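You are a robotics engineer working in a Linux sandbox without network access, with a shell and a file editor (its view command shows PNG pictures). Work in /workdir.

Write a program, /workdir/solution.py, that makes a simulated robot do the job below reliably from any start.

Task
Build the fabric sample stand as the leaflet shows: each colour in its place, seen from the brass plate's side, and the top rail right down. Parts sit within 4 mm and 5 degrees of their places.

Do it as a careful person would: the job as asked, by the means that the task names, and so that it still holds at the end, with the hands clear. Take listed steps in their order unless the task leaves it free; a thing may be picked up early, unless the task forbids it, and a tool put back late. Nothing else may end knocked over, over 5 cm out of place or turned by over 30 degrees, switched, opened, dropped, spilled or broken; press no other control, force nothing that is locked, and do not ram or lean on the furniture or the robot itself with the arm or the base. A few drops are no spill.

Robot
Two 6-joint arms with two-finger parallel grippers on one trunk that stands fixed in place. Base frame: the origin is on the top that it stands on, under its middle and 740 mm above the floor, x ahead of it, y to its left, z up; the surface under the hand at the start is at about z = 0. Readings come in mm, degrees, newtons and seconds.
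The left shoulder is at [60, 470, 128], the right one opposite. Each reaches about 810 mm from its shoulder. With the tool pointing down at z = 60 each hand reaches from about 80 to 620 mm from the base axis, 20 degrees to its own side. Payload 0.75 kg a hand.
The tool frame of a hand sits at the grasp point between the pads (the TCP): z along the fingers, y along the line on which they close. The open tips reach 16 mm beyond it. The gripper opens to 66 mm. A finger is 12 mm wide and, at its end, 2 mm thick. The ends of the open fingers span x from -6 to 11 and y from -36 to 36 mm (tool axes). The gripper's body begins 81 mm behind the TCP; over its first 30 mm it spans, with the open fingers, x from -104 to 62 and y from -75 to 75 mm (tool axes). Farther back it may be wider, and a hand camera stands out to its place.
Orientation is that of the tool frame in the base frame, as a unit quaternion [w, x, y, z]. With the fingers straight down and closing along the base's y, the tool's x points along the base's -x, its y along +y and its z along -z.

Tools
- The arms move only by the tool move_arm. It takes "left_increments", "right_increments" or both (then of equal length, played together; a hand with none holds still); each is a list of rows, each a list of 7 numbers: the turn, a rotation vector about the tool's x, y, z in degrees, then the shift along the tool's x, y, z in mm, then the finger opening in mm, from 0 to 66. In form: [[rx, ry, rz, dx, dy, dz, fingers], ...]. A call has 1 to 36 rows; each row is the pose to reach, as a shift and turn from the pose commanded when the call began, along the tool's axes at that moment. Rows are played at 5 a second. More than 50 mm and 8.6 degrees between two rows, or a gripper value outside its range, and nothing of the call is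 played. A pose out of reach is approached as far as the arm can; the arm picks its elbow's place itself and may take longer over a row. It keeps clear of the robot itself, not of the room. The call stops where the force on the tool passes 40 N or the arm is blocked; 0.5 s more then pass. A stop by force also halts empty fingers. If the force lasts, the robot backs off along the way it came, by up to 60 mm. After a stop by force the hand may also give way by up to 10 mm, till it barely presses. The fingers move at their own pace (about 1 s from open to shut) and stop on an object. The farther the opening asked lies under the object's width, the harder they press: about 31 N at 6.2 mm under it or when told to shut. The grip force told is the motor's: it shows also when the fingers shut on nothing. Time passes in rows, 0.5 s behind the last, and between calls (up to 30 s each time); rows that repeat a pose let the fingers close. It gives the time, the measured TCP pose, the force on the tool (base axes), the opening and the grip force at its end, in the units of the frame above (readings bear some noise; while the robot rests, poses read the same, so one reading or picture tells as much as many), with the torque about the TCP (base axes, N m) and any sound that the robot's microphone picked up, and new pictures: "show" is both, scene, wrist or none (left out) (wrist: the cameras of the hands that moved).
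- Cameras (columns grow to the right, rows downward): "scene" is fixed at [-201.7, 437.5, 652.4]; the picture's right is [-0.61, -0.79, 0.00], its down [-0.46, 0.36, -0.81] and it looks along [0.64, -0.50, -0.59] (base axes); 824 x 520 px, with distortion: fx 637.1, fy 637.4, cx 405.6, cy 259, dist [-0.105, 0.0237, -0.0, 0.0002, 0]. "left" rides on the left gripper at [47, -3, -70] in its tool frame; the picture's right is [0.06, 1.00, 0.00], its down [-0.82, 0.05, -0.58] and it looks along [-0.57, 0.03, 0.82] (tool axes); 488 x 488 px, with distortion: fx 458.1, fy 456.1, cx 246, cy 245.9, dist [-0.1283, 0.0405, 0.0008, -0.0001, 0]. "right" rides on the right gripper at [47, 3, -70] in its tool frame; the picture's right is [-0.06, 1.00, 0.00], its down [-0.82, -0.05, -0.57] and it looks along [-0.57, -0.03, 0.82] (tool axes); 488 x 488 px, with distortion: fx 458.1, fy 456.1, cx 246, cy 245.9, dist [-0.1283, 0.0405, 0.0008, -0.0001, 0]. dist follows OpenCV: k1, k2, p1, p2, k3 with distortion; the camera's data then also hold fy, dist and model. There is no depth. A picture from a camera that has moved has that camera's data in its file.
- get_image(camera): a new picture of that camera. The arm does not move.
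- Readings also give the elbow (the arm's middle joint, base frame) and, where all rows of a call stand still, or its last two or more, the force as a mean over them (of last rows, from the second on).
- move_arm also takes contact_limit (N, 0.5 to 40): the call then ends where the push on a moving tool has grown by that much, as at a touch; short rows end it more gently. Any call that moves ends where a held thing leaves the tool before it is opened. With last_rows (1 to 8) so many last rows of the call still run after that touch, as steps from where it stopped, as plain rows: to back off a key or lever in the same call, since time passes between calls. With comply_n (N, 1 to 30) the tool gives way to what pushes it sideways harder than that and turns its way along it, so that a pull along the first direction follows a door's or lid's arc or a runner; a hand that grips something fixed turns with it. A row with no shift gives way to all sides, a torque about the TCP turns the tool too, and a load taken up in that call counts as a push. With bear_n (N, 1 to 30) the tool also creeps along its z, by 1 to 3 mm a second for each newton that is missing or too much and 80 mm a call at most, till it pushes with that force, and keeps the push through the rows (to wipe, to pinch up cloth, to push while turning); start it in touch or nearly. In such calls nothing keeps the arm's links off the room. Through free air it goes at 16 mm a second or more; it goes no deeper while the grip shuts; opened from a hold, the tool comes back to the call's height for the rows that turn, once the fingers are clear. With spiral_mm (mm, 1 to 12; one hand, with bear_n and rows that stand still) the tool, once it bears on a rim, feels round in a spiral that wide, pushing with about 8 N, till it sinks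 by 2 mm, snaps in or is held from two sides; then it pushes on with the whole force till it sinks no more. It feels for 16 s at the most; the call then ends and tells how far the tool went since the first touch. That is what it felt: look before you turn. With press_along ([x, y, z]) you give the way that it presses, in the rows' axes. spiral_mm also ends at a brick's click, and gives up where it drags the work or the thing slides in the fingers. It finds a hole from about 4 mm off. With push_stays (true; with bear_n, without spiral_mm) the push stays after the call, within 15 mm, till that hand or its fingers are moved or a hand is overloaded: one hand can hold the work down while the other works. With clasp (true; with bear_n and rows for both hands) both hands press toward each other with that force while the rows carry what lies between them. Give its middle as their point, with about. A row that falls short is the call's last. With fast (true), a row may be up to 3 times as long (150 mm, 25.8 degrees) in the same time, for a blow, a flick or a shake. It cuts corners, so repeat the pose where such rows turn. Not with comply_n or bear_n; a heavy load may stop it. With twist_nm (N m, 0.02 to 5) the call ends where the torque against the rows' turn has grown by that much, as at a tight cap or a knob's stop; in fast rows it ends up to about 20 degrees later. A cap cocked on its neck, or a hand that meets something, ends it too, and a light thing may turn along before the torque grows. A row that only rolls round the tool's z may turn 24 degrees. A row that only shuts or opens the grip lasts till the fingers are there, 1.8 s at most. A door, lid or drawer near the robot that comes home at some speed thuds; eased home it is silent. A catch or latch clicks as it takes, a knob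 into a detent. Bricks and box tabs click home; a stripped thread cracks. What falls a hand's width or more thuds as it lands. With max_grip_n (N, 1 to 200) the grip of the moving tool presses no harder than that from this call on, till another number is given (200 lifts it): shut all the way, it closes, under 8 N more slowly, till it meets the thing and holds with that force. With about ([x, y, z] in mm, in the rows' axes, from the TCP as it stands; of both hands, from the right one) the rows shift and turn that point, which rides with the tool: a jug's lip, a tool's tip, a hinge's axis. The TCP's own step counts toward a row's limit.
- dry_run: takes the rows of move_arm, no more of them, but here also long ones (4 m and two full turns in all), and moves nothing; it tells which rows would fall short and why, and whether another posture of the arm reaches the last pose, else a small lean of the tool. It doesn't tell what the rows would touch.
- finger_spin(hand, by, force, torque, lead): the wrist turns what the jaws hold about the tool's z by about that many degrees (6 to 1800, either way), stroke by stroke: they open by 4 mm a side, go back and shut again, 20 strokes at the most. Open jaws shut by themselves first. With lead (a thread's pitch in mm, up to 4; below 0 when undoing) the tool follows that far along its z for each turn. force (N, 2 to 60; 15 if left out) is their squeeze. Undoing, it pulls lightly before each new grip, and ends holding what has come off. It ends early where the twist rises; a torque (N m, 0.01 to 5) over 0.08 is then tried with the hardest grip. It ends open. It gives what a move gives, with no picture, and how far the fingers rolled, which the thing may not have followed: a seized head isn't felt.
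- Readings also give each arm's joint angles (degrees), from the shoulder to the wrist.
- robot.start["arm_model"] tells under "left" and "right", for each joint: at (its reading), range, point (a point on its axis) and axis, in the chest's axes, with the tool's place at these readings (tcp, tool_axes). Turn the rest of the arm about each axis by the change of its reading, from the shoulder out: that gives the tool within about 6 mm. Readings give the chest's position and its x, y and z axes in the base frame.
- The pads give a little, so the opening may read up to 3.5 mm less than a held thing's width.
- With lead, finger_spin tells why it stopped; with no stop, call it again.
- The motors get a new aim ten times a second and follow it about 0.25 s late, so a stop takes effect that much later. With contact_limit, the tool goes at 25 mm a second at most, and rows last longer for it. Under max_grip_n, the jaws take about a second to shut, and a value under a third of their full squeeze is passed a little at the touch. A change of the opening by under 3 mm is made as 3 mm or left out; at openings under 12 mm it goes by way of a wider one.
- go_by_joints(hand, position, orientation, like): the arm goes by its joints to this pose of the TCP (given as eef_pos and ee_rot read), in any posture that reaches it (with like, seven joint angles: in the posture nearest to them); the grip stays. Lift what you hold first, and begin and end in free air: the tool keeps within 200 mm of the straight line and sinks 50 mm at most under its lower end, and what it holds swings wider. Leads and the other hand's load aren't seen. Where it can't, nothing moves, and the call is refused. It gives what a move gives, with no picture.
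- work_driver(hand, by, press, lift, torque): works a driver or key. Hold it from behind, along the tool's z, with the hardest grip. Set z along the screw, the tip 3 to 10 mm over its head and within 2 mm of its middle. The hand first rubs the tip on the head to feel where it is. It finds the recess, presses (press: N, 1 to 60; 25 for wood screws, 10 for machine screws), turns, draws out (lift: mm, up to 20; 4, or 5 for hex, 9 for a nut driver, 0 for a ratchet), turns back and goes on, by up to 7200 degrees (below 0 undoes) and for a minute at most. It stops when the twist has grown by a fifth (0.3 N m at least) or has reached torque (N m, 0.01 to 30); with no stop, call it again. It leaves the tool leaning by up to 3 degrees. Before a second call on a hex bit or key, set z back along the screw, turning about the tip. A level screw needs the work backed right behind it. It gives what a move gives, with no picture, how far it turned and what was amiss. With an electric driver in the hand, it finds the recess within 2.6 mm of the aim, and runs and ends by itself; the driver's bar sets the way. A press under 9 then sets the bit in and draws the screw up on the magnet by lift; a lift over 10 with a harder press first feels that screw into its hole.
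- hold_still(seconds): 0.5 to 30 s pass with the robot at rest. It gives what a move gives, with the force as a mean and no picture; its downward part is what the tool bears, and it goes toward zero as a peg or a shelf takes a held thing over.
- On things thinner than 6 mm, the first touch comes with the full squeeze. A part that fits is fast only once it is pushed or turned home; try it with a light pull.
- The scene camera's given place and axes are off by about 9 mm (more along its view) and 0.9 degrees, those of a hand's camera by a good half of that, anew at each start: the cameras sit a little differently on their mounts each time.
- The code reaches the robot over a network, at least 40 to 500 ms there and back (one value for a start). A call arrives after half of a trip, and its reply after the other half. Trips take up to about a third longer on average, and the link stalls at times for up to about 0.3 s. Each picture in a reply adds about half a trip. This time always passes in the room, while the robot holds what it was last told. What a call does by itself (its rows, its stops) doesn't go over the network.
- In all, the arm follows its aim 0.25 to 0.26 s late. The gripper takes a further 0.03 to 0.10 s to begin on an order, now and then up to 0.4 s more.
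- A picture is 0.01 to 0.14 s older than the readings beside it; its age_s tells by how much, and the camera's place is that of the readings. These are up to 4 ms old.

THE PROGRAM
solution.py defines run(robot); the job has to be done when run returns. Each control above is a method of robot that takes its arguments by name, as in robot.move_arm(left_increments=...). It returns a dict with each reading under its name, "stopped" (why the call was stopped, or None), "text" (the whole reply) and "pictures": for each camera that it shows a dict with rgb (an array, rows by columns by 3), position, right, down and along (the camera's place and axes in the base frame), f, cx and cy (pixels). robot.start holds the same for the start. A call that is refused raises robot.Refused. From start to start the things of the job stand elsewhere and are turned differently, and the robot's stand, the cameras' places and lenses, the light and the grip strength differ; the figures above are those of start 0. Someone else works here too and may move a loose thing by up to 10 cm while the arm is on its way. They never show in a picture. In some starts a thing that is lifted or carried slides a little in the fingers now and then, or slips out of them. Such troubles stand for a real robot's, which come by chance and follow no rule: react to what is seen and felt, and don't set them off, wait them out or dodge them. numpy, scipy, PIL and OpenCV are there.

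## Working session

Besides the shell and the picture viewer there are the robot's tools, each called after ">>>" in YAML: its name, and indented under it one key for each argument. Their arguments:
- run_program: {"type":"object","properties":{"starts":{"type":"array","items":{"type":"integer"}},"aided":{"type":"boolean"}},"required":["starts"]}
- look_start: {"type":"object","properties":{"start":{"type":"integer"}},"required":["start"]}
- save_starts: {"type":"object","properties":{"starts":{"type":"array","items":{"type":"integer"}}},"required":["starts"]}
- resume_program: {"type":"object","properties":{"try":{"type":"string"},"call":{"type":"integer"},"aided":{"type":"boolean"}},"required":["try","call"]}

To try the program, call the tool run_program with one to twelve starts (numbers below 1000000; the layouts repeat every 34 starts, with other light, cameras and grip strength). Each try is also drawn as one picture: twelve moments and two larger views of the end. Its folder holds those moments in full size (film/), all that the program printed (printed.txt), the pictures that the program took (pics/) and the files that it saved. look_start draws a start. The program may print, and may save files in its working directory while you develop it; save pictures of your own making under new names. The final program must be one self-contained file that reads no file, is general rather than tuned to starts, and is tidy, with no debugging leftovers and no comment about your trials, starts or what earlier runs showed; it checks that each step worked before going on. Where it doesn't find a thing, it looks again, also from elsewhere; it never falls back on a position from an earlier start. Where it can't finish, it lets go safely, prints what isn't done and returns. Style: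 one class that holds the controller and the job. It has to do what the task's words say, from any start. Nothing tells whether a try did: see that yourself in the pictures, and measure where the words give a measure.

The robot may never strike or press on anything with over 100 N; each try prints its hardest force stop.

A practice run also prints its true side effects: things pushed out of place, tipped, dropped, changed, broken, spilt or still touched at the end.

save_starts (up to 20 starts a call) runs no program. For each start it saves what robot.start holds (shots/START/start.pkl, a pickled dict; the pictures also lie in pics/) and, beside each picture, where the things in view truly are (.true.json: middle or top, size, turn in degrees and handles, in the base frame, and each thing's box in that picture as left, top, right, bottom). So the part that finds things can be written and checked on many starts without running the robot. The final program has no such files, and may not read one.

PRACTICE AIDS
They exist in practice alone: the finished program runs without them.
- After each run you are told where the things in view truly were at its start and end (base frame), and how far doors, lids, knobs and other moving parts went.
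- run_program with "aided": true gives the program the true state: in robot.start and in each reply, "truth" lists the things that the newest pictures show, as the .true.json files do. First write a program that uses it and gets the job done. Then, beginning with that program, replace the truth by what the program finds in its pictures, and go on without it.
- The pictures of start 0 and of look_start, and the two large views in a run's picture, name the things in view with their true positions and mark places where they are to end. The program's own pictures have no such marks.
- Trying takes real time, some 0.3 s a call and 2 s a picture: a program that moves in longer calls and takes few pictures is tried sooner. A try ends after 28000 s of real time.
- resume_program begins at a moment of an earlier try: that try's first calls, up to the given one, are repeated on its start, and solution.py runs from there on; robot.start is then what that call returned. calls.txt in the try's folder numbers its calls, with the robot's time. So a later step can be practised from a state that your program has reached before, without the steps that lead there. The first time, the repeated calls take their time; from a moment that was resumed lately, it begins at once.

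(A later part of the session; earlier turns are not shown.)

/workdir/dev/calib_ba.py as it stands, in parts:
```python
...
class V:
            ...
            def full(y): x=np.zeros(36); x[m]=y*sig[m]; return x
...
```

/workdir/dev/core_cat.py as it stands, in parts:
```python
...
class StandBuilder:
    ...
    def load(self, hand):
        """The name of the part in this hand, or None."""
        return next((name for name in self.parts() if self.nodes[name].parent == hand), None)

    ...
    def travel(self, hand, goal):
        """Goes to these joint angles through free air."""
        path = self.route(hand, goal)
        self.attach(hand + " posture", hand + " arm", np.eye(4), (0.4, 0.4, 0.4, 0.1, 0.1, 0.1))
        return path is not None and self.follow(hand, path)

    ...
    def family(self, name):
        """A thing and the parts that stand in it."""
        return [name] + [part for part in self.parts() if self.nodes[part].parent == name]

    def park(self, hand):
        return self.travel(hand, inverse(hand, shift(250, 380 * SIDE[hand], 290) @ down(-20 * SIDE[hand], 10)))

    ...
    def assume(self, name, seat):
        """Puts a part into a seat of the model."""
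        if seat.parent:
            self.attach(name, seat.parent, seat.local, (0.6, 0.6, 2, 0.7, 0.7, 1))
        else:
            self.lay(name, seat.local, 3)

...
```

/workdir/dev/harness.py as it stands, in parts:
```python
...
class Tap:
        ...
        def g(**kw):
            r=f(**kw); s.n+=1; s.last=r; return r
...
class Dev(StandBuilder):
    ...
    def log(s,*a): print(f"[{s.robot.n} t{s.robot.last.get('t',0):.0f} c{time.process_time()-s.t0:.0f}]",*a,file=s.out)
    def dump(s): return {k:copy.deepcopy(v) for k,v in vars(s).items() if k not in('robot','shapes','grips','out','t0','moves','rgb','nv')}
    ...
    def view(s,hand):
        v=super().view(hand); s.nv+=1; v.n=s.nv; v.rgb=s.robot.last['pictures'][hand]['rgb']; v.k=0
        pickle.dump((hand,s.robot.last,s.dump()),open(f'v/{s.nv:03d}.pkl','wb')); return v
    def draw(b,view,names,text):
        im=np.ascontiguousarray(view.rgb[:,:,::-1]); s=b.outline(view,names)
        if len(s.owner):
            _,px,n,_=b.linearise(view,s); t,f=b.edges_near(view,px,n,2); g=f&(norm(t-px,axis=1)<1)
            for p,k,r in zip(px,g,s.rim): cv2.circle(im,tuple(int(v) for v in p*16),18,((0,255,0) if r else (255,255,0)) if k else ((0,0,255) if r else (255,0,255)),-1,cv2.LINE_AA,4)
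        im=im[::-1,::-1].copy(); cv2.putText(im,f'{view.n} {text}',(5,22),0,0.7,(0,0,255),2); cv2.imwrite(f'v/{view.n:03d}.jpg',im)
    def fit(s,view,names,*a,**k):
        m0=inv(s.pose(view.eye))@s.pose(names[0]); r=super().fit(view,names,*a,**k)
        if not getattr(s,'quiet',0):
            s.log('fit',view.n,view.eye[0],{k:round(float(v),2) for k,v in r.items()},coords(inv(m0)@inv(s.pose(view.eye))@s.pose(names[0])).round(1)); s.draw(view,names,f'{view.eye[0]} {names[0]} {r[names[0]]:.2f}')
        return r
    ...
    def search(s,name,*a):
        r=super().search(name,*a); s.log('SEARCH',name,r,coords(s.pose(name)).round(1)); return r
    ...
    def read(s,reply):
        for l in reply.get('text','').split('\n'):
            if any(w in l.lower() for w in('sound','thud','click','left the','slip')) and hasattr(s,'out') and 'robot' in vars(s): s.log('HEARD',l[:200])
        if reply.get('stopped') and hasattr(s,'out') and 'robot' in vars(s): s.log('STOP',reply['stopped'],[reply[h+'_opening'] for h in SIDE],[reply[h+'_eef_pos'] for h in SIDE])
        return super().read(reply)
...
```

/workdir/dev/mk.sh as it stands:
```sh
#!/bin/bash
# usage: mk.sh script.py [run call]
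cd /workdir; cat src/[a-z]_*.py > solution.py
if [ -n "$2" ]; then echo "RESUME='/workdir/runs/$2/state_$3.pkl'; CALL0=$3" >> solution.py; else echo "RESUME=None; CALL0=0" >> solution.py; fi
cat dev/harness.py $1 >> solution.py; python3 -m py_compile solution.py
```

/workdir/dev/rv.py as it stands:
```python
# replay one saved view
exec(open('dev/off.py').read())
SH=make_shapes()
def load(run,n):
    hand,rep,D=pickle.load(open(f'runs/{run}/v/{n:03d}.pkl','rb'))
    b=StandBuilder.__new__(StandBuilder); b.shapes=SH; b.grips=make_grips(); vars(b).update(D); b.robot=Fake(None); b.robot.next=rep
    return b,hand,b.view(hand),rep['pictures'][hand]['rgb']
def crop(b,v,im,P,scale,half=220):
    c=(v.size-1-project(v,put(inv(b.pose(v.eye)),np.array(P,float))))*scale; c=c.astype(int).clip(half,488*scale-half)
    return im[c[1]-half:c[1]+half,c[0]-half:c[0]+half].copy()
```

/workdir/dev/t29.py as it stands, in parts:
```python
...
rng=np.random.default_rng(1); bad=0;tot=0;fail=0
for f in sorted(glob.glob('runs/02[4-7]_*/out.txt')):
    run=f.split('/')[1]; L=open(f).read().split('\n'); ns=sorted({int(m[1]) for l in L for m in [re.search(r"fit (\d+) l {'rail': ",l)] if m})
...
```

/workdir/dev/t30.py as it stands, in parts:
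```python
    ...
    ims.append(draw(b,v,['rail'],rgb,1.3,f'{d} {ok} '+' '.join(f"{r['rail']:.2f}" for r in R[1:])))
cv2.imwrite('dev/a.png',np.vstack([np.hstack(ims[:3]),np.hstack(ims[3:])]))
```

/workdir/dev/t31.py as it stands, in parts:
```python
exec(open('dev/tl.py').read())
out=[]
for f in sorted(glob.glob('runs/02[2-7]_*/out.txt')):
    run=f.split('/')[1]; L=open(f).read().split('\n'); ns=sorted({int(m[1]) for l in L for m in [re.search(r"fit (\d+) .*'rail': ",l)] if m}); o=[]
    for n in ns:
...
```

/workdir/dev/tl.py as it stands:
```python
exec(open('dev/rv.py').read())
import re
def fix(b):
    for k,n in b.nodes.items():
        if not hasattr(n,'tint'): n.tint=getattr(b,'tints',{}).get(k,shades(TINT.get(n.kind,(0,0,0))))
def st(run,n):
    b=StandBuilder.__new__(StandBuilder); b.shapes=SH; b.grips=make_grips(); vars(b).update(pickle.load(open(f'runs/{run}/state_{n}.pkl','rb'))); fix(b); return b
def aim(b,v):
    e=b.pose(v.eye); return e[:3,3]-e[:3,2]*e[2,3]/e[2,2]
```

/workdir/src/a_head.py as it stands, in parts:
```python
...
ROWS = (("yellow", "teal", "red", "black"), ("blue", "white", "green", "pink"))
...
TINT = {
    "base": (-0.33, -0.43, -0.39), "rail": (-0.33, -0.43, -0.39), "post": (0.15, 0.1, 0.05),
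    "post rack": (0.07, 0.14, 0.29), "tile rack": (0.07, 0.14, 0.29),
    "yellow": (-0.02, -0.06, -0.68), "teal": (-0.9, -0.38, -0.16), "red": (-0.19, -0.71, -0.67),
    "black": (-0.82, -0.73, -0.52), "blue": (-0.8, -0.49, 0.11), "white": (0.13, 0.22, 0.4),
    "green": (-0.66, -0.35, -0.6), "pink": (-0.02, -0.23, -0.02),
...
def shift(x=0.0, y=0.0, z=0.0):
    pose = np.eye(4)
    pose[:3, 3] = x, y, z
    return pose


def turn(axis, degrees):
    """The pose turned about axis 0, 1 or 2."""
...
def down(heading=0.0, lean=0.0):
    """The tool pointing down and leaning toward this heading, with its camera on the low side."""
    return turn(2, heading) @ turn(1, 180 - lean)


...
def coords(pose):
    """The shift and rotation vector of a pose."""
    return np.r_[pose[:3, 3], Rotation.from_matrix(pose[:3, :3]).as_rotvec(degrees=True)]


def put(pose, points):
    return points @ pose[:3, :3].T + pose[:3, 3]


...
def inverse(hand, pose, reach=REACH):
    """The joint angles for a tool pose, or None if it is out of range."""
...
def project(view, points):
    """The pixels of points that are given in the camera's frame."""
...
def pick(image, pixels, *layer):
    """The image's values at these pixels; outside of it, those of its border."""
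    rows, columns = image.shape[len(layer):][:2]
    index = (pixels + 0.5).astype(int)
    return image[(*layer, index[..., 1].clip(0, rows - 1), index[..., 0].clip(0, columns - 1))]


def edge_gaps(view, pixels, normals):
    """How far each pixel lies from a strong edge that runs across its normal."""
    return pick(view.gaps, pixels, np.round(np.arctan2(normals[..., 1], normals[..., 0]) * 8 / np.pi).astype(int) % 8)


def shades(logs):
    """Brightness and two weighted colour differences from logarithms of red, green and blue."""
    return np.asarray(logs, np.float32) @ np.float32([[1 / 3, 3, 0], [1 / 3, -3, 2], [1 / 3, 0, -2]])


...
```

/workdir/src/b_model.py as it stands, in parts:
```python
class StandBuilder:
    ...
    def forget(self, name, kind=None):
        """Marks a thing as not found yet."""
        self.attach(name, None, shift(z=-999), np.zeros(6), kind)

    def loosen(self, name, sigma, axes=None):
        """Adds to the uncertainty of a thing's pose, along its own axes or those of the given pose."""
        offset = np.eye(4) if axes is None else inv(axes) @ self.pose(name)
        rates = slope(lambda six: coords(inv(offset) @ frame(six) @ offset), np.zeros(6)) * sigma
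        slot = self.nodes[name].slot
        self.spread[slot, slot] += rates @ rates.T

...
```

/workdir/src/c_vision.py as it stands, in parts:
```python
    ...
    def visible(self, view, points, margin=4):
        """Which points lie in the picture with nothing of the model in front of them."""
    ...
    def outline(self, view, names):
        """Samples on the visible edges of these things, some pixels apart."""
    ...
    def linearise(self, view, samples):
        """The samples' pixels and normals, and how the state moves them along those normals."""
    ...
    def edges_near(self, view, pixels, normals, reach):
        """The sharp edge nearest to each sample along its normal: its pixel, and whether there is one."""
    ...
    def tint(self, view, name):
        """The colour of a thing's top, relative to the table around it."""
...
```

>>> resume_program:
  try: "027_start30"
  call: 400
  aided: true

```text
start 30: the program ran to its end; ended at 1840 s after 221 calls; force stops 0; side effects: none; picture: runs/029_start30/film.png
truly, at the start (base frame, mm): grooved post middle [505.0, 320.0, 81.0], turned -82.0 degrees; grooved post middle [511.0, 273.0, 81.0], turned -82.0 degrees; grooved post middle [518.0, 225.0, 81.0], turned -82.0 degrees; grooved post middle [525.0, 178.0, 81.0], turned -82.0 degrees; grooved post middle [532.0, 130.0, 81.0], turned -82.0 degrees; fabric tile middle [217.0, -365.0, 34.0], turned -79.0 degrees; fabric tile middle [225.0, 230.0, 34.0], turned -126.0 degrees; fabric tile middle [147.0, 286.0, 34.0], turned -126.0 degrees; fabric tile middle [311.0, -347.0, 34.0], turned -79.0 degrees; fabric tile middle [263.0, 201.0, 34.0], turned -126.0 degrees; fabric tile middle [264.0, -356.0, 34.0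], turned -79.0 degrees; fabric tile middle [170.0, -374.0, 34.0], turned -79.0 degrees; fabric tile middle [186.0, 258.0, 34.0], turned -126.0 degrees; top rail middle [443.0, -309.0, 10.0], turned -96.0 degrees; tile holder middle [240.0, -361.0, 10.0], turned -79.0 degrees; model drawer middle [390.0, 513.0, 10.0], turned -90.0 degrees
truly, at the end (base frame, mm): grooved post middle [335.0, -185.0, 85.0], turned -90.0 degrees; grooved post middle [335.0, -117.0, 85.0], turned -90.0 degrees; grooved post middle [335.0, -50.0, 85.0], turned -90.0 degrees; grooved post middle [335.0, 18.0, 85.0], turned -90.0 degrees; grooved post middle [335.0, 86.0, 85.0], turned -90.0 degrees; fabric tile middle [335.0, 53.0, 62.0], turned -90.0 degrees; fabric tile middle [335.0, -16.0, 62.0], turned -90.0 degrees; fabric tile middle [335.0, -83.0, 62.0], turned -90.0 degrees; fabric tile middle [336.0, -151.0, 62.0], turned -90.0 degrees; fabric tile middle [335.0, 53.0, 119.0], turned -90.0 degrees; fabric tile middle [335.0, -16.0, 119.0], turned -89.0 degrees; fabric tile middle [169.0, -374.0, 34.0], turned -79.0 degrees; fabric tile middle [335.0, -151.0, 119.0], turned -90.0 degrees; top rail middle [335.0, -47.0, 159.0], turned -90.0 degrees; tile holder middle [240.0, -361.0, 10.0], turned -79.0 degrees; model vase middle [313.0, 522.0, 19.0], turned -90.0 degrees
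The stand is built.
```

```bash
cd /workdir && grep -v "c[0-9]*\]   " runs/029_start30/out.txt | cut -c1-260 | head -70
```

```text
[400 t1175 c0] STEPS [('the yellow tile', 'right tile 1'), ('the teal tile', 'left tile 2'), ('the red tile', 'left tile 0'), ('the black tile', 'right tile 3'), ('the blue tile', 'left tile 3'), ('the white tile', 'right tile 2'), ('the green tile', 'right ti
[400 t1175 c1] PLAN right tile 0 right lean 0 [-0. -1.] to [332. -83.  91.  -0.  -0.   0.] fall 0.0
[402 t1184 c2] fit 1 r {'right rack': 0.98, 'right tile 0': 0.74} [ 0.5 -0.6 -0.4  0.  -0.  -0. ]
[405 t1190 c2] STOPPED right None ["right hand out of reach, approached as far as the arm can: row 3 (row 3: the arm would meet the robot's body; short by 9.0 mm and 0.0 degrees)"] [-1.1, 0.6, 7.9]
[408 t1193 c2] STOPPED right None ["right hand out of reach, approached as far as the arm can: row 2 (row 2: the arm would meet the robot's body; short by 5.0 mm and 1.0 degrees)"] [0.3, 1.5, 7.1]
[411 t1198 c2] TAKE right tile 0 False 22.9 [ -6.5  -5.3 -73.2  -0.9   1.7  -0.6]
[411 t1198 c2] RECOVER right tile 0
[411 t1198 c2] MARK mishap
[417 t1218 c8] spot 2 base 0.59 [330.7 -48.9  -0.   -0.   -0.    0.3]
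[419 t1227 c13] spot 3 base 0.56 [330.8 -48.9  -0.1  -0.   -0.1   0.3]
[419 t1227 c13] SEARCH base right [330.8 -48.9  -0.1  -0.   -0.1   0.3]
[422 t1242 c18] spot 4 right rack 0.75 [ 238.3 -360.6   -0.1    0.     0.    11.3]
[422 t1242 c18] SEARCH right rack right [ 238.3 -360.6   -0.1    0.     0.    11.3]
[425 t1253 c22] spot 5 rail 0.74 [ 440.9 -307.    -0.    -0.     0.    -5.5]
[425 t1253 c22] SEARCH rail right [ 440.9 -307.    -0.    -0.     0.    -5.5]
[428 t1264 c28] spot 6 left rack 0.85 [200.5 243.9  -0.1   0.    0.  -35.7]
[428 t1264 c28] SEARCH left rack left [200.5 243.9  -0.1   0.    0.  -35.7]
[431 t1278 c32] spot 7 post rack 0.9 [513.4 227.1   0.1   0.   -0.    8.6]
[431 t1278 c32] SEARCH post rack left [513.4 227.1   0.1   0.   -0.    8.6]
[435 t1301 c34] fit 8 r {'right rack': 0.9, 'right tile 0': 0.77} [ 1.4 -0.3 -0.3 -0.   0.1  0. ]
[440 t1332 c39] fit 9 r {'right rack': 0.96, 'right tile 0': 0.92} [ 0.4  0.8 -0.3 -0.  -0.1 -0. ]
[440 t1332 c39] CONFIRM right tile 0 True right rack est [ 168.6 -374.7   35.3] [ 0.2  0.1 11.2] true ([169.0, -374.0, 34.0], -79.0, 0)
[440 t1332 c39] RECOVERED right tile 0 True
[440 t1332 c40] PLAN right tile 0 right lean 0 [-0. -1.] to [331. -83.  91.  -0.  -0.   0.] fall 0.0
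[443 t1349 c44] fit 10 r {'right rack': 1.0, 'right tile 0': 0.98} [-0.3 -0.3 -0.6  0.  -0.   0. ]
[446 t1354 c44] STOPPED right None ["right hand out of reach, approached as far as the arm can: row 3 (row 3: the arm would meet the robot's body; short by 8.0 mm and 0.0 degrees)"] [-0.2, 0.5, 7.9]
[449 t1358 c44] STOPPED right None ["right hand out of reach, approached as far as the arm can: row 2 (row 2: the arm would meet the robot's body; short by 4.0 mm and 0.0 degrees)"] [1.0, 2.2, 7.8]
[452 t1362 c44] TAKE right tile 0 False 22.9 [ -6.1  -1.9 -72.7  -0.5   0.8   0.3]
[452 t1362 c44] RECOVER right tile 0
[452 t1362 c44] MARK mishap
[458 t1377 c51] spot 11 base 0.6 [331.  -48.9  -0.1  -0.   -0.    0.2]
[460 t1388 c59] spot 12 base 0.56 [330.9 -48.9  -0.1  -0.   -0.    0.3]
[460 t1388 c59] SEARCH base right [330.9 -48.9  -0.1  -0.   -0.    0.3]
[463 t1405 c65] spot 13 right rack 0.75 [ 238.1 -360.4   -0.1    0.    -0.    11.3]
[463 t1405 c65] SEARCH right rack right [ 238.1 -360.4   -0.1    0.    -0.    11.3]
[466 t1418 c70] spot 14 rail 0.76 [ 441.2 -306.9   -0.    -0.     0.    -5.6]
[466 t1418 c70] SEARCH rail right [ 441.2 -306.9   -0.    -0.     0.    -5.6]
[469 t1430 c75] spot 15 left rack 0.86 [200.4 243.9  -0.1   0.    0.  -35.7]
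[469 t1430 c75] SEARCH left rack left [200.4 243.9  -0.1   0.    0.  -35.7]
[472 t1442 c78] spot 16 post rack 0.89 [513.4 226.8   0.1   0.   -0.    8.6]
[472 t1442 c78] SEARCH post rack left [513.4 226.8   0.1   0.   -0.    8.6]
[477 t1470 c81] fit 17 r {'right rack': 0.89, 'right tile 0': 0.58} [ 0.2 -0.8  0.2 -0.1 -0.  -0. ]
[479 t1485 c81] STOPPED right None ["right hand out of reach, approached as far as the arm can: row 26 (row 26: the arm would meet the robot's body; short by 2.0 mm and 8.0 degrees)"] [-1.4, -3.4, 9.0]
[479 t1485 c81] CONFIRM right tile 0 False right rack est [ 167.4 -374.7   34.1] [-0.1 -0.1 11.5] true ([169.0, -374.0, 34.0], -79.0, 0)
[483 t1503 c82] fit 18 r {'base': 0.97, 'right tile 0': 0.65, 'right tile 1': 0.75, 'right tile 2': 1.0, 'right tile 3': 1.0, 'left tile 0': 1.0, 'left tile 2': 1.0, 'left tile 3': 0.25, 'post 0': 0.87, 'post 1': 0.89, 'post 2': 0.83, 'post 3': 0.81, 'post 4':
[486 t1509 c83] fit 19 r {'base': 0.95, 'right tile 0': 0.24, 'right tile 1': 0.62, 'right tile 2': 1.0, 'right tile 3': 0.95, 'left tile 0': 1.0, 'left tile 2': 0.88, 'left tile 3': 1.0, 'post 0': 0.93, 'post 1': 0.94, 'post 2': 0.96, 'post 3': 0.9, 'post 4':
[488 t1519 c86] fit 20 r {'base': 0.97, 'right tile 0': 0.7, 'right tile 1': 0.75, 'right tile 2': 1.0, 'right tile 3': 1.0, 'left tile 0': 0.67, 'left tile 2': 1.0, 'left tile 3': 1.0, 'post 0': 0.9, 'post 1': 0.96, 'post 2': 0.8, 'post 3': 0.89, 'post 4': 0.
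[488 t1519 c86] CONFIRM right tile 0 True base est [331.3 -82.8 119.5] [-0.1  0.2  0. ] true ([335.0, -83.0, 62.0], -90.0, 0)
[488 t1519 c86] RECOVERED right tile 0 True
[488 t1519 c86] INSTALL right tile 0 True
[488 t1519 c86] MARK right tile 0
[488 t1519 c88] PLAN left tile 1 left lean 0 [0. 1.] to [190.  20.   0.   0.   0.   0.] fall 0.0
[490 t1527 c88] fit 21 l {'left rack': 1.0, 'left tile 1': 1.0} [-0.2  0.1  0.  -0.  -0.   0.1]
[495 t1538 c88] TAKE left tile 1 True 10.9 [-0.  -0.2  0.7 -0.   0.   0. ]
[499 t1560 c89] fit 22 r {'base': 1.0, 'right tile 0': 0.0, 'right tile 1': 0.18, 'right tile 2': 1.0, 'right tile 3': 0.0, 'left tile 0': 0.0, 'left tile 2': 0.12, 'left tile 3': 0.92, 'post 0': 0.89, 'post 1': 1.0, 'post 2': 0.0, 'post 3': 0.0, 'post 4': 0.0
[499 t1560 c89] fit 22 r {'left tile 1': 1.0} [ 0.4 -0.3  0.3 -0.2 -0.3 -0. ]
[505 t1577 c90] fit 23 r {'left tile 1': 0.97} [ 1.5 -1.4 -0.3 -0.   0.  -0. ]
[505 t1577 c90] CONFIRM left tile 1 True None est [191.3  18.9  28.5] [-0.  0. -0.] true ([195.0, 19.0, 28.0], -90.0, 0)
[505 t1577 c90] LEAVE left tile 1 True [ 1.3 -1.1 -0.  -0.   0.  -0. ] est [191.3  18.9  28.5] [-0.  0. -0.] true ([195.0, 19.0, 28.0], -90.0, 0)
[505 t1577 c92] PLAN left tile 1 right lean 0 [-0. -1.] to [ 331. -151.   91.   -0.   -0.    0.] fall 3.0
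[509 t1597 c93] fit 24 r {'left tile 1': 1.0} [-0.4  0.3  0.1  0.1 -0.1  0.1]
[514 t1608 c93] TAKE left tile 1 True 10.9 [ 0.   0.6  1.7  0.4 -0.  -0. ]
[517 t1620 c94] fit 25 l {'base': 1.0, 'right tile 0': 0.73, 'right tile 1': 0.0, 'right tile 2': 0.9, 'right tile 3': 1.0, 'left tile 0': 0.88, 'left tile 2': 0.38, 'left tile 3': 0.62, 'post 0': 0.0, 'post 1': 0.91, 'post 2': 0.98, 'post 3': 0.96, 'post 4': 
[517 t1620 c94] fit 25 l {'left tile 1': 1.0} [-0.4 -1.3 -0.6 -0.2  0.  -0. ]
[518 t1621 c94] fit 26 r {'left tile 1': 1.0} [-0.   0.1  0.7  0.3 -0.   0.1]
[521 t1625 c94] fit 27 l {'base': 1.0, 'right tile 0': 0.69, 'right tile 1': 0.0, 'right tile 2': 0.91, 'right tile 3': 1.0, 'left tile 0': 0.75, 'left tile 2': 0.25, 'left tile 3': 0.62, 'post 0': 0.0, 'post 1': 0.89, 'post 2': 0.95, 'post 3': 0.92, 'post 4':
[521 t1625 c94] fit 27 l {'left tile 1': 1.0} [-0.3 -0.  -0.1 -0.   0.  -0. ]
[523 t1628 c94] fit 28 l {'base': 1.0, 'right tile 0': 0.6, 'right tile 1': 0.0, 'right tile 2': 0.88, 'right tile 3': 0.88, 'left tile 0': 0.12, 'left tile 2': 0.0, 'left tile 3': 0.0, 'post 0': 0.0, 'post 1': 0.0, 'post 2': 0.94, 'post 3': 0.94, 'post 4': 0.
[523 t1628 c94] fit 28 l {'left tile 1': 1.0} [-0.5  0.4  0.2  0.  -0.   0. ]
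[525 t1631 c94] fit 29 l {'base': 0.94, 'right tile 0': 0.43, 'right tile 1': 0.0, 'right tile 2': 0.75, 'right tile 3': 0.75, 'left tile 0': 0.12, 'left tile 2': 0.0, 'left tile 3': 0.0, 'post 0': 0.0, 'post 1': 0.0, 'post 2': 0.94, 'post 3': 0.94, 'post 4': 
```

```bash
cd /workdir && cat > dev/t32.py <<'EOF'
exec(open('dev/tl.py').read())
def face(b,view,name,mode):
    shape,pose=b.shape(name),b.pose(name)
    P=b.random.uniform(shape.low+(0,8,8),shape.high-(0,8,8),(300,3)); P[:,0]=np.where(P[:,0]>0,6,-6)
    table=(pose[:3,3]+b.random.uniform(-200,200,(600,3)))*(1,1,0); M=[]
    for pts in (put(pose,P),table):
        seen=b.visible(view,pts); pts=put(inv(b.pose(view.eye)),pts[seen] if seen.any() else pts); M.append(np.median(pick(view.colours,project(view,pts)),0))
    return M[0]-M[1]
R=[]
for f in sorted(glob.glob('runs/02[4-7]_*/out.txt')):
    run=f.split('/')[1]; L=open(f).read().split('\n')
    for i,l in enumerate(L):
        m=re.search(r'CONFIRM (\w+ tile \d) True base',l)
        if not m: continue
        n=int(re.search(r'fit (\d+)',L[i-1])[1]); b,h,v,rgb=load(run,n); fix(b); b.loosen(h+' posture',(1,1,1,.15,.15,.15)); sh=b.fit(v,b.family('base'))
        steps=b.steps()[5:13]; k=[s[1] for s in steps].index(m[1])
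        R.append((run,n,steps[k][0],1,sh[m[1]],b.tint(v,m[1])-b.nodes[m[1]].tint,face(b,v,m[1],0)-b.nodes[m[1]].tint))
        if k<7:
            nm=steps[k+1][1]; b.assume(nm,steps[k+1][2]); sh=b.fit(v,b.family('base'))
            R.append((run,n,steps[k+1][0],0,sh[nm],b.tint(v,nm)-b.nodes[nm].tint,face(b,v,nm,0)-b.nodes[nm].tint))
pickle.dump(R,open('dev/col.pkl','wb'))
for c in sum(ROWS,()):
    for p in (1,0):
        X=[r for r in R if c in r[2] and r[3]==p]
        if not X: continue
        T=np.array([r[5] for r in X]); F=np.array([r[6] for r in X])
        print(c,p,len(X),'share',np.percentile([r[4] for r in X],[0,100]),'top',T.mean(0),T.std(0),np.percentile(norm(T*(.6,1,1),axis=1),[0,100]),'face',F.mean(0),F.std(0),np.percentile(norm(F*(.3,1,1),axis=1),[0,100]))
print({c:shades(TINT[c]).round(2).tolist() for c in sum(ROWS,())})
EOF
python3 dev/t32.py
```

```text
yellow 1 13 share [0.9 1. ] top [-0.02 -0.03 -0.64] [0.04 0.02 0.02] [0.6  0.68] face [ 0.09 -0.03 -0.07] [0.05 0.04 0.05] [0.03 0.17]
teal 1 12 share [0.95 1.  ] top [0.08 0.77 0.1 ] [0.07 0.21 0.09] [0.57 1.45] face [0.13 0.29 0.02] [0.13 0.27 0.04] [0.05 1.13]
teal 0 13 share [0.25 0.83] top [0.1  1.77 0.45] [0.32 0.14 0.03] [1.65 2.06] face [-0.03  1.85  0.42] [0.04 0.03 0.03] [1.86 1.96]
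red 1 12 share [0.91 1.  ] top [ 0.18 -0.73 -0.15] [0.06 0.04 0.01] [0.7  0.86] face [ 0.22 -0.24 -0.08] [0.07 0.09 0.03] [0.17 0.49]
red 0 12 share [0.24 0.79] top [ 0.43 -1.45  0.08] [0.22 0.15 0.07] [1.16 1.63] face [-0.05 -1.24  0.03] [0.1  0.04 0.07] [1.17 1.31]
black 1 12 share [0.88 1.  ] top [0.17 0.09 0.09] [0.25 0.13 0.17] [0.03 0.79] face [ 0.36 -0.    0.01] [0.25 0.09 0.09] [0.06 0.44]
black 0 12 share [0.2  0.79] top [0.28 0.42 0.32] [0.29 0.13 0.06] [0.49 0.7 ] face [0.17 0.49 0.29] [0.12 0.03 0.02] [0.53 0.62]
blue 1 12 share [0.88 1.  ] top [0.09 0.3  0.22] [0.08 0.13 0.11] [0.08 0.74] face [0.26 0.42 0.39] [0.15 0.32 0.34] [0.05 1.31]
blue 0 12 share [0.   0.75] top [0.16 0.81 1.03] [0.49 0.4  0.21] [0.84 1.84] face [0.12 0.84 1.08] [0.42 0.43 0.24] [0.85 1.9 ]
white 1 12 share [0.81 1.  ] top [-0.05 -0.02 -0.01] [0.09 0.02 0.01] [0.   0.16] face [ 0.16 -0.03 -0.  ] [0.06 0.02 0.03] [0.03 0.1 ]
white 0 12 share [0.55 0.9 ] top [-0.61  0.4   0.41] [0.29 0.19 0.16] [0.08 0.98] face [-0.63  0.41  0.42] [0.33 0.14 0.11] [0.42 0.85]
green 1 10 share [0.89 1.  ] top [ 0.25  0.25 -0.37] [0.1  0.14 0.15] [0.25 0.81] face [ 0.54  0.35 -0.46] [0.22 0.19 0.18] [0.19 0.84]
green 0 12 share [0.5  0.93] top [ 0.57  0.88 -0.61] [0.32 0.22 0.18] [1.11 1.27] face [ 0.16  1.16 -0.46] [0.09 0.04 0.07] [1.22 1.29]
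pink 1 9 share [0.95 1.  ] top [ 0.18 -0.21  0.01] [0.07 0.04 0.01] [0.16 0.29] face [ 0.41 -0.29  0.05] [0.1  0.21 0.1 ] [0.13 0.6 ]
pink 0 10 share [0.38 0.91] top [-0.   -0.48  0.51] [0.16 0.15 0.13] [0.67 0.86] face [-0.12 -0.43  0.55] [0.12 0.05 0.05] [0.64 0.75]
{'yellow': [-0.25, 0.11999999731779099, 1.2400000095367432], 'teal': [-0.47999998927116394, -1.559999942779541, -0.4399999976158142], 'red': [-0.5199999809265137, 1.559999942779541, -0.07999999821186066], 'black': [-0.6899999976158142, -0.27000001072883606, -0.41999998688697815], 'blue': [-0.38999998569488525, -0.9300000071525574, -1.2000000476837158], 'white': [0.25, -0.27000001072883606, -0.36000001430511475], 'green': [-0.5400000214576721, -0.9300000071525574, 0.5], 'pink': [-0.09000000357627869, 0.6299999952316284, -0.41999998688697815]}
```

```bash
cd /workdir && cat > dev/t33.py <<'EOF'
exec(open('dev/tl.py').read())
def top(b,v,name):
    s=b.outline(v,[name]); e=s.rim&(np.abs(s.along[:,1])>.9)&(s.local[:,2]>50)
    if not e.any(): return 0,0,0
    _,px,n,_=b.linearise(v,s); g=edge_gaps(v,px,n)<2.5
    t,f=b.edges_near(v,px,n,2); f&=norm(t-px,axis=1)<1.2
    return int((g&f)[e].sum()),int(g[e].sum()),int(e.sum())
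R=[];ims=[]
for f in sorted(glob.glob('runs/02[2-7]_*/out.txt')):
    run=f.split('/')[1]; L=open(f).read().split('\n')
    for i,l in enumerate(L):
        m=re.search(r'CONFIRM (\w+ tile \d) True base',l)
        if not m: continue
        n=int(re.search(r'fit (\d+)',L[i-1])[1]); b,h,v,rgb=load(run,n); fix(b); b.loosen(h+' posture',(1,1,1,.15,.15,.15)); sh=b.fit(v,b.family('base'))
        steps=b.steps()[5:13]; k=[s[1] for s in steps].index(m[1])
        t=top(b,v,m[1]); R.append((steps[k][0],1,t))
        if t[0]<0.75*t[2] and len(ims)<8: ims.append(draw(b,v,[m[1]],rgb,1,f'{run} {n} {t}'))
        if k<7:
            nm=steps[k+1][1]; b.assume(nm,steps[k+1][2]); sh=b.fit(v,b.family('base'))
            R.append((steps[k+1][0],0,top(b,v,nm)))
for c in sum(ROWS,()):
    for p in (1,0): print(c,p,' '.join('%d/%d'%(r[2][0],r[2][2]) for r in R if c in r[0] and r[1]==p))
if ims: cv2.imwrite('dev/a.png',np.vstack([np.hstack((ims+[ims[0]*0]*8)[k:k+4]) for k in (0,4)]))
EOF
python3 dev/t33.py
```

```text
yellow 1 10/11 10/10 9/10 10/10 10/10 10/10 11/11 10/10 10/10 10/10 11/11 10/10 10/10 11/11
yellow 0 
teal 1 10/10 10/10 10/10 5/6 11/11 10/10 10/10 9/9 9/9 0/0 10/10 10/11 10/10
teal 0 0/7 5/7 0/7 7/8 3/7 4/7 0/8 0/8 5/8 1/8 5/7 6/7 2/7 3/8
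red 1 10/10 10/10 10/10 8/8 10/11 10/10 10/10 10/10 10/11 9/9 11/11 11/11 9/11
red 0 0/7 0/13 0/10 1/9 0/9 0/8 1/13 0/12 2/12 0/0 0/13 4/10 1/8
black 1 3/3 1/1 0/0 6/6 5/5 0/0 6/7 6/7 8/8 6/7 8/8 5/6 8/9
black 0 6/7 5/10 7/8 6/11 1/9 5/13 9/12 7/10 10/13 0/12 3/10 0/9 0/13
blue 1 4/5 4/5 9/9 11/11 11/11 9/10 3/3 3/3 11/12 2/2 4/4 10/10 12/12
blue 0 0/0 0/3 0/2 0/0 0/0 0/0 0/0 0/0 0/0 0/4 0/0 0/0 0/0
white 1 8/11 9/9 10/10 4/10 12/13 9/10 6/6 8/10 7/7 6/6 7/9 7/10 7/9
white 0 5/7 0/9 0/10 13/18 10/12 9/13 3/6 1/5 5/12 0/7 3/6 8/12 4/11
green 1 7/7 7/7 4/4 10/10 5/5 2/2 6/7 5/8 1/1 6/6 10/10
green 0 1/4 1/4 1/7 0/5 8/10 4/6 3/4 5/6 0/3 0/4 0/7 0/7 1/6
pink 1 4/11 4/4 3/3 10/11 10/10 4/5 9/9 11/11 3/3 9/9
pink 0 2/5 0/2 3/3 2/3 3/4 0/0 0/0 3/6 0/0 0/4 5/6
```

```bash
cd /workdir && cat > dev/t34.py <<'EOF'
exec(open('dev/tl.py').read())
def col(b,view,pts):
    seen=b.visible(view,pts)
    return (np.median(pick(view.colours,project(view,put(inv(b.pose(view.eye)),pts[seen]))),0) if seen.any() else np.full(3,np.nan)),int(seen.sum())
def face(b,view,name):
    shape,pose=b.shape(name),b.pose(name)
    P=b.random.uniform(shape.low+(0,4,4),shape.high-(0,4,4),(300,3)); P[:,0]=np.where(P[:,0]>0,shape.high[0],shape.low[0])
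    return put(pose,P)
ims=[]
for f in sorted(glob.glob('runs/02[4-7]_*/out.txt')):
    run=f.split('/')[1]; L=open(f).read().split('\n')
    for i,l in enumerate(L):
        m=re.search(r'CONFIRM (\w+ tile \d) True base',l)
        if not m: continue
        steps=None; n=int(re.search(r'fit (\d+)',L[i-1])[1]); b,h,v,rgb=load(run,n); fix(b); steps=b.steps()[5:13]; k=[s[1] for s in steps].index(m[1])
        if k not in (1,4): continue
        b.loosen(h+' posture',(1,1,1,.15,.15,.15)); sh=b.fit(v,b.family('base'))
        c,nc=col(b,v,face(b,v,m[1])); t,nt=col(b,v,(b.pose(m[1])[:3,3]+b.random.uniform(-200,200,(600,3)))*(1,1,0)); p,_=col(b,v,np.vstack([face(b,v,f'post {j}') for j in range(5)]))
        e=c-t-b.nodes[m[1]].tint
        print(run,n,k,nc,nt,'face',c,'table',t,'post',p,'err',e)
        if norm(e[1:])>.6 and len(ims)<8: ims.append(draw(b,v,[m[1]],rgb,1,f'{run} {n}'))
if ims: cv2.imwrite('dev/a.png',np.vstack([np.hstack((ims+[ims[0]*0]*8)[k:k+4]) for k in (0,4)]))
EOF
python3 dev/t34.py
```

```text
024_start20 69 1 134 83 face [ 4.67 -1.31 -0.02] table [5.02 0.3  0.42] post [5.37 0.4  0.55] err [0.14 0.05 0.01]
024_start20 90 4 51 188 face [ 5.17 -0.08 -0.16] table [5.2  0.27 0.39] post [5.33 0.35 0.49] err [0.4  0.75 0.72]
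024_start23 69 1 148 96 face [ 4.62 -1.01 -0.03] table [5.04 0.38 0.44] post [5.25 0.52 0.54] err [ 0.07  0.21 -0.03]
024_start23 90 4 138 87 face [ 4.88 -0.5  -0.7 ] table [5.07 0.38 0.42] post [5.27 0.5  0.54] err [0.2  0.16 0.09]
024_start24 71 1 137 96 face [ 4.86 -0.68  0.  ] table [5.13 0.46 0.42] post [5.37 0.56 0.57] err [0.23 0.49 0.03]
024_start24 96 4 87 190 face [ 4.88 -0.06 -0.35] table [5.21 0.42 0.39] post [4.85 0.53 0.43] err [0.09 0.55 0.48]
024_start25 75 1 141 62 face [ 4.64 -1.08 -0.04] table [5.03 0.37 0.42] post [5.31 0.51 0.52] err [ 0.08  0.2  -0.01]
024_start25 96 4 140 160 face [ 4.91 -0.62 -0.8 ] table [5.18 0.37 0.42] post [5.38 0.49 0.52] err [0.14 0.09 0.03]
025_start28 21 1 156 103 face [ 4.51 -1.04  0.  ] table [4.91 0.25 0.44] post [5.17 0.41 0.59] err [0.1  0.31 0.01]
025_start28 45 4 131 93 face [ 4.79 -0.63 -0.71] table [4.95 0.23 0.44] post [5.2  0.42 0.59] err [0.24 0.19 0.09]
026_start28 21 1 142 96 face [ 4.43 -1.09 -0.  ] table [4.83 0.26 0.44] post [5.13 0.42 0.59] err [0.09 0.26 0.  ]
026_start28 51 4 31 149 face [ 4.67 -0.09 -0.16] table [5.   0.21 0.42] post [4.7  0.38 0.47] err [0.07 0.75 0.67]
027_start27 71 1 142 83 face [ 4.7  -0.94  0.01] table [5.11 0.53 0.48] post [5.37 0.62 0.6 ] err [ 0.09  0.1  -0.02]
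027_start27 95 4 13 270 face [ 4.9   0.17 -0.13] table [5.19 0.5  0.45] post [5.11 0.63 0.52] err [0.11 0.68 0.64]
027_start28 72 1 151 111 face [ 4.67 -1.05  0.  ] table [5.06 0.22 0.44] post [5.33 0.39 0.57] err [0.1  0.36 0.03]
027_start28 101 4 139 182 face [ 4.9  -0.69 -0.74] table [5.03 0.23 0.45] post [5.34 0.37 0.57] err [0.27 0.12 0.07]
027_start29 76 1 64 138 face [ 5.04 -0.06  0.12] table [5.12 0.38 0.44] post [5.27 0.52 0.53] err [0.4  1.13 0.13]
027_start29 100 4 114 50 face [ 5.08 -0.14 -0.33] table [5.16 0.38 0.45] post [5.26 0.51 0.52] err [0.32 0.49 0.43]
027_start30 72 1 149 131 face [ 4.74 -0.93  0.02] table [5.18 0.39 0.43] post [5.4  0.38 0.56] err [0.05 0.3  0.04]
027_start30 95 4 76 98 face [ 4.95 -0.02 -0.15] table [4.96 0.36 0.4 ] post [5.13 0.48 0.55] err [0.42 0.6  0.65]
027_start31 74 1 163 89 face [ 4.53 -1.13 -0.02] table [4.89 0.37 0.43] post [5.22 0.48 0.55] err [ 0.15  0.1  -0.01]
027_start31 97 4 142 215 face [ 5.02 -0.35 -0.51] table [5.04 0.36 0.43] post [5.32 0.45 0.55] err [0.39 0.3  0.28]
027_start33 74 1 143 84 face [ 4.55 -0.95  0.06] table [5.11 0.45 0.5 ] post [5.2  0.56 0.64] err [-0.05  0.18  0.01]
027_start33 98 4 146 95 face [ 4.84 -0.52 -0.67] table [5.1  0.45 0.51] post [5.28 0.55 0.63] err [0.16 0.01 0.01]
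```

View /workdir/dev/a.png

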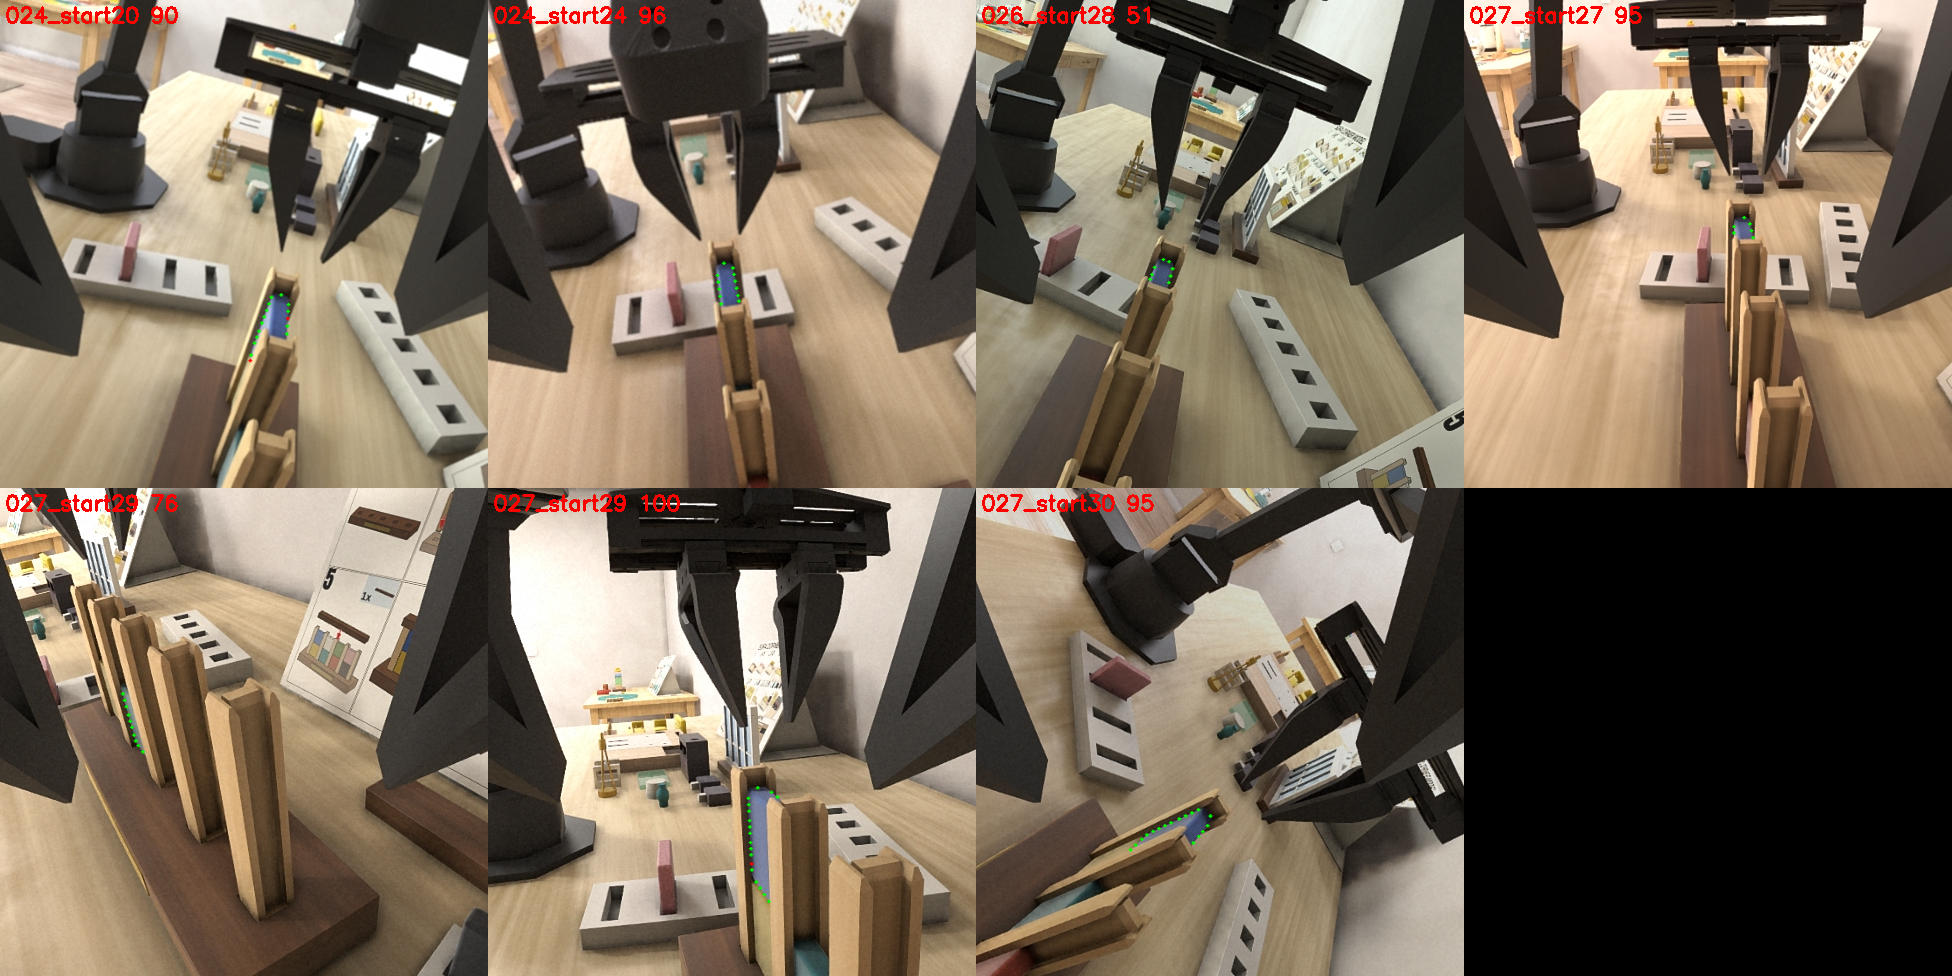

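```bash
cd /workdir && cat > dev/s10.py <<'EOF'
def script(b):
    rng=np.random.default_rng(0); out=[]
    b.forget('base','base'); b.park('left'); b.park('right'); hand='right'
    for start in (shift(230,-380,200)@down(-60,0),shift(230,-380,200)@down(60,0),shift(230,-380,200)@down(150,0)):
        b.travel(hand,inverse(hand,start)); a=b.arms[hand]; n=0
        while n<450:
            r,h=rng.uniform(90,250),np.radians(rng.uniform(-10,110))
            p=shift(60+r*np.cos(h),-470+r*np.sin(h),rng.uniform(20,140) if rng.random()<.7 else rng.uniform(140,300))@down(rng.uniform(0,360),abs(rng.normal(0,25)))@turn(2,0 if rng.random()<.6 else rng.uniform(-180,180))
            q=inverse(hand,p)
            if q is None or abs(q[5]-a.q[5])>75 or abs(q[3])>70: continue
            c=coords(inv(a.aim)@p); n+=1
            try: t=b.robot.dry_run(right_increments=[[*c[3:].tolist(),*c[:3].tolist(),26.]])['text']
            except b.robot.Refused as e: t='REF '+str(e)
            out.append((q,p,t))
            if n<4: b.log(q,t)
    pickle.dump(out,open('probe.pkl','wb'))
EOF
dev/mk.sh dev/s10.py
```

```text
(no output)
```

>>> run_program:
  starts: [30]
  aided: true

```text
start 30: the program ran to its end; ended at 225 s after 1357 calls; force stops 0; side effects: none; picture: runs/030_start30/film.png
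truly, at the start (base frame, mm): grooved post middle [505.0, 320.0, 81.0], turned -82.0 degrees; grooved post middle [511.0, 273.0, 81.0], turned -82.0 degrees; grooved post middle [518.0, 225.0, 81.0], turned -82.0 degrees; grooved post middle [525.0, 178.0, 81.0], turned -82.0 degrees; grooved post middle [532.0, 130.0, 81.0], turned -82.0 degrees; fabric tile middle [217.0, -365.0, 34.0], turned -79.0 degrees; fabric tile middle [225.0, 230.0, 34.0], turned -126.0 degrees; fabric tile middle [147.0, 286.0, 34.0], turned -126.0 degrees; fabric tile middle [311.0, -347.0, 34.0], turned -79.0 degrees; fabric tile middle [263.0, 201.0, 34.0], turned -126.0 degrees; fabric tile middle [264.0, -356.0, 34.0], turned -79.0 degrees; fabric tile middle [170.0, -374.0, 34.0], turned -79.0 degrees; fabric tile middle [186.0, 258.0, 34.0], turned -126.0 degrees; top rail middle [443.0, -309.0, 10.0], turned -96.0 degrees; tile holder middle [240.0, -361.0, 10.0], turned -79.0 degrees; model drawer middle [390.0, 513.0, 10.0], turned -90.0 degrees
truly, at the end (base frame, mm): grooved post middle [505.0, 320.0, 81.0], turned -82.0 degrees; grooved post middle [518.0, 225.0, 81.0], turned -82.0 degrees; grooved post middle [525.0, 178.0, 81.0], turned -82.0 degrees; grooved post middle [532.0, 130.0, 81.0], turned -82.0 degrees; fabric tile middle [217.0, -365.0, 34.0], turned -79.0 degrees; fabric tile middle [225.0, 230.0, 34.0], turned -126.0 degrees; fabric tile middle [147.0, 286.0, 34.0], turned -126.0 degrees; fabric tile middle [311.0, -347.0, 34.0], turned -79.0 degrees; fabric tile middle [263.0, 201.0, 34.0], turned -126.0 degrees; fabric tile middle [264.0, -356.0, 34.0], turned -79.0 degrees; fabric tile middle [170.0, -374.0, 34.0], turned -79.0 degrees; fabric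 tile middle [186.0, 258.0, 34.0], turned -126.0 degrees; top rail middle [443.0, -309.0, 10.0], turned -96.0 degrees; tile holder middle [240.0, -361.0, 10.0], turned -79.0 degrees; model vase middle [313.0, 522.0, 19.0], turned -90.0 degrees; tile holder middle [205.0, 244.0, 10.0], turned -126.0 degrees
```

```bash
cd /workdir && head -c 1500 runs/030_start30/out.txt; python3 - <<'EOF'
import pickle,re,collections
D=pickle.load(open('/workdir/runs/030_start30/probe.pkl','rb'))
C=collections.Counter(re.sub(r'-?\d+(\.\d+)?','#',t)[:260] for q,p,t in D)
for k,v in C.most_common(12): print(v,k)
EOF
```

```text
[6 t0 c0] [104.71 -29.34 134.7   -2.25  79.65  39.78] every row is in reach
[7 t0 c0] [ 82.98 -23.08 152.72 -45.27  49.02 155.97] every row is in reach
[8 t0 c0] [ 38.78 -27.47 103.18  -2.73 109.14 111.21] every row is in reach
[457 t0 c1] [ 50.72 -12.65 144.16  19.35  75.68 -49.93] every row is in reach
[458 t0 c1] [  33.31    0.48  126.8     4.72   92.42 -103.01] every row is in reach
[459 t0 c1] [ -7.12 -22.36 106.57   4.81  93.33 -62.62] every row is in reach
[908 t0 c2] [ 59.88 -50.49 144.28   0.92  86.64 -95.22] every row is in reach
[909 t0 c2] [ 92.62 -44.44 143.33   0.33  81.45 -51.92] every row is in reach
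[910 t0 c2] [  72.09  -16.93  120.03  -10.42   90.51 -137.94] every row is in reach
1102 every row is in reach
145 right hand would fall short: row # (row #: the arm would meet the robot's body; short by # mm and # degrees; no clear posture reaches the last pose from here)
94 right hand would fall short: row # (row #: the arm would meet the robot's body; short by # mm and # degrees; no clear posture reaches the last pose from here; it does with the tool turned by [#, #, #] degrees about the base axes)
9 right hand would fall short: row # (row #: the arm would meet the robot's body; short by # mm and # degrees; another posture of the arm reaches the last pose)
```

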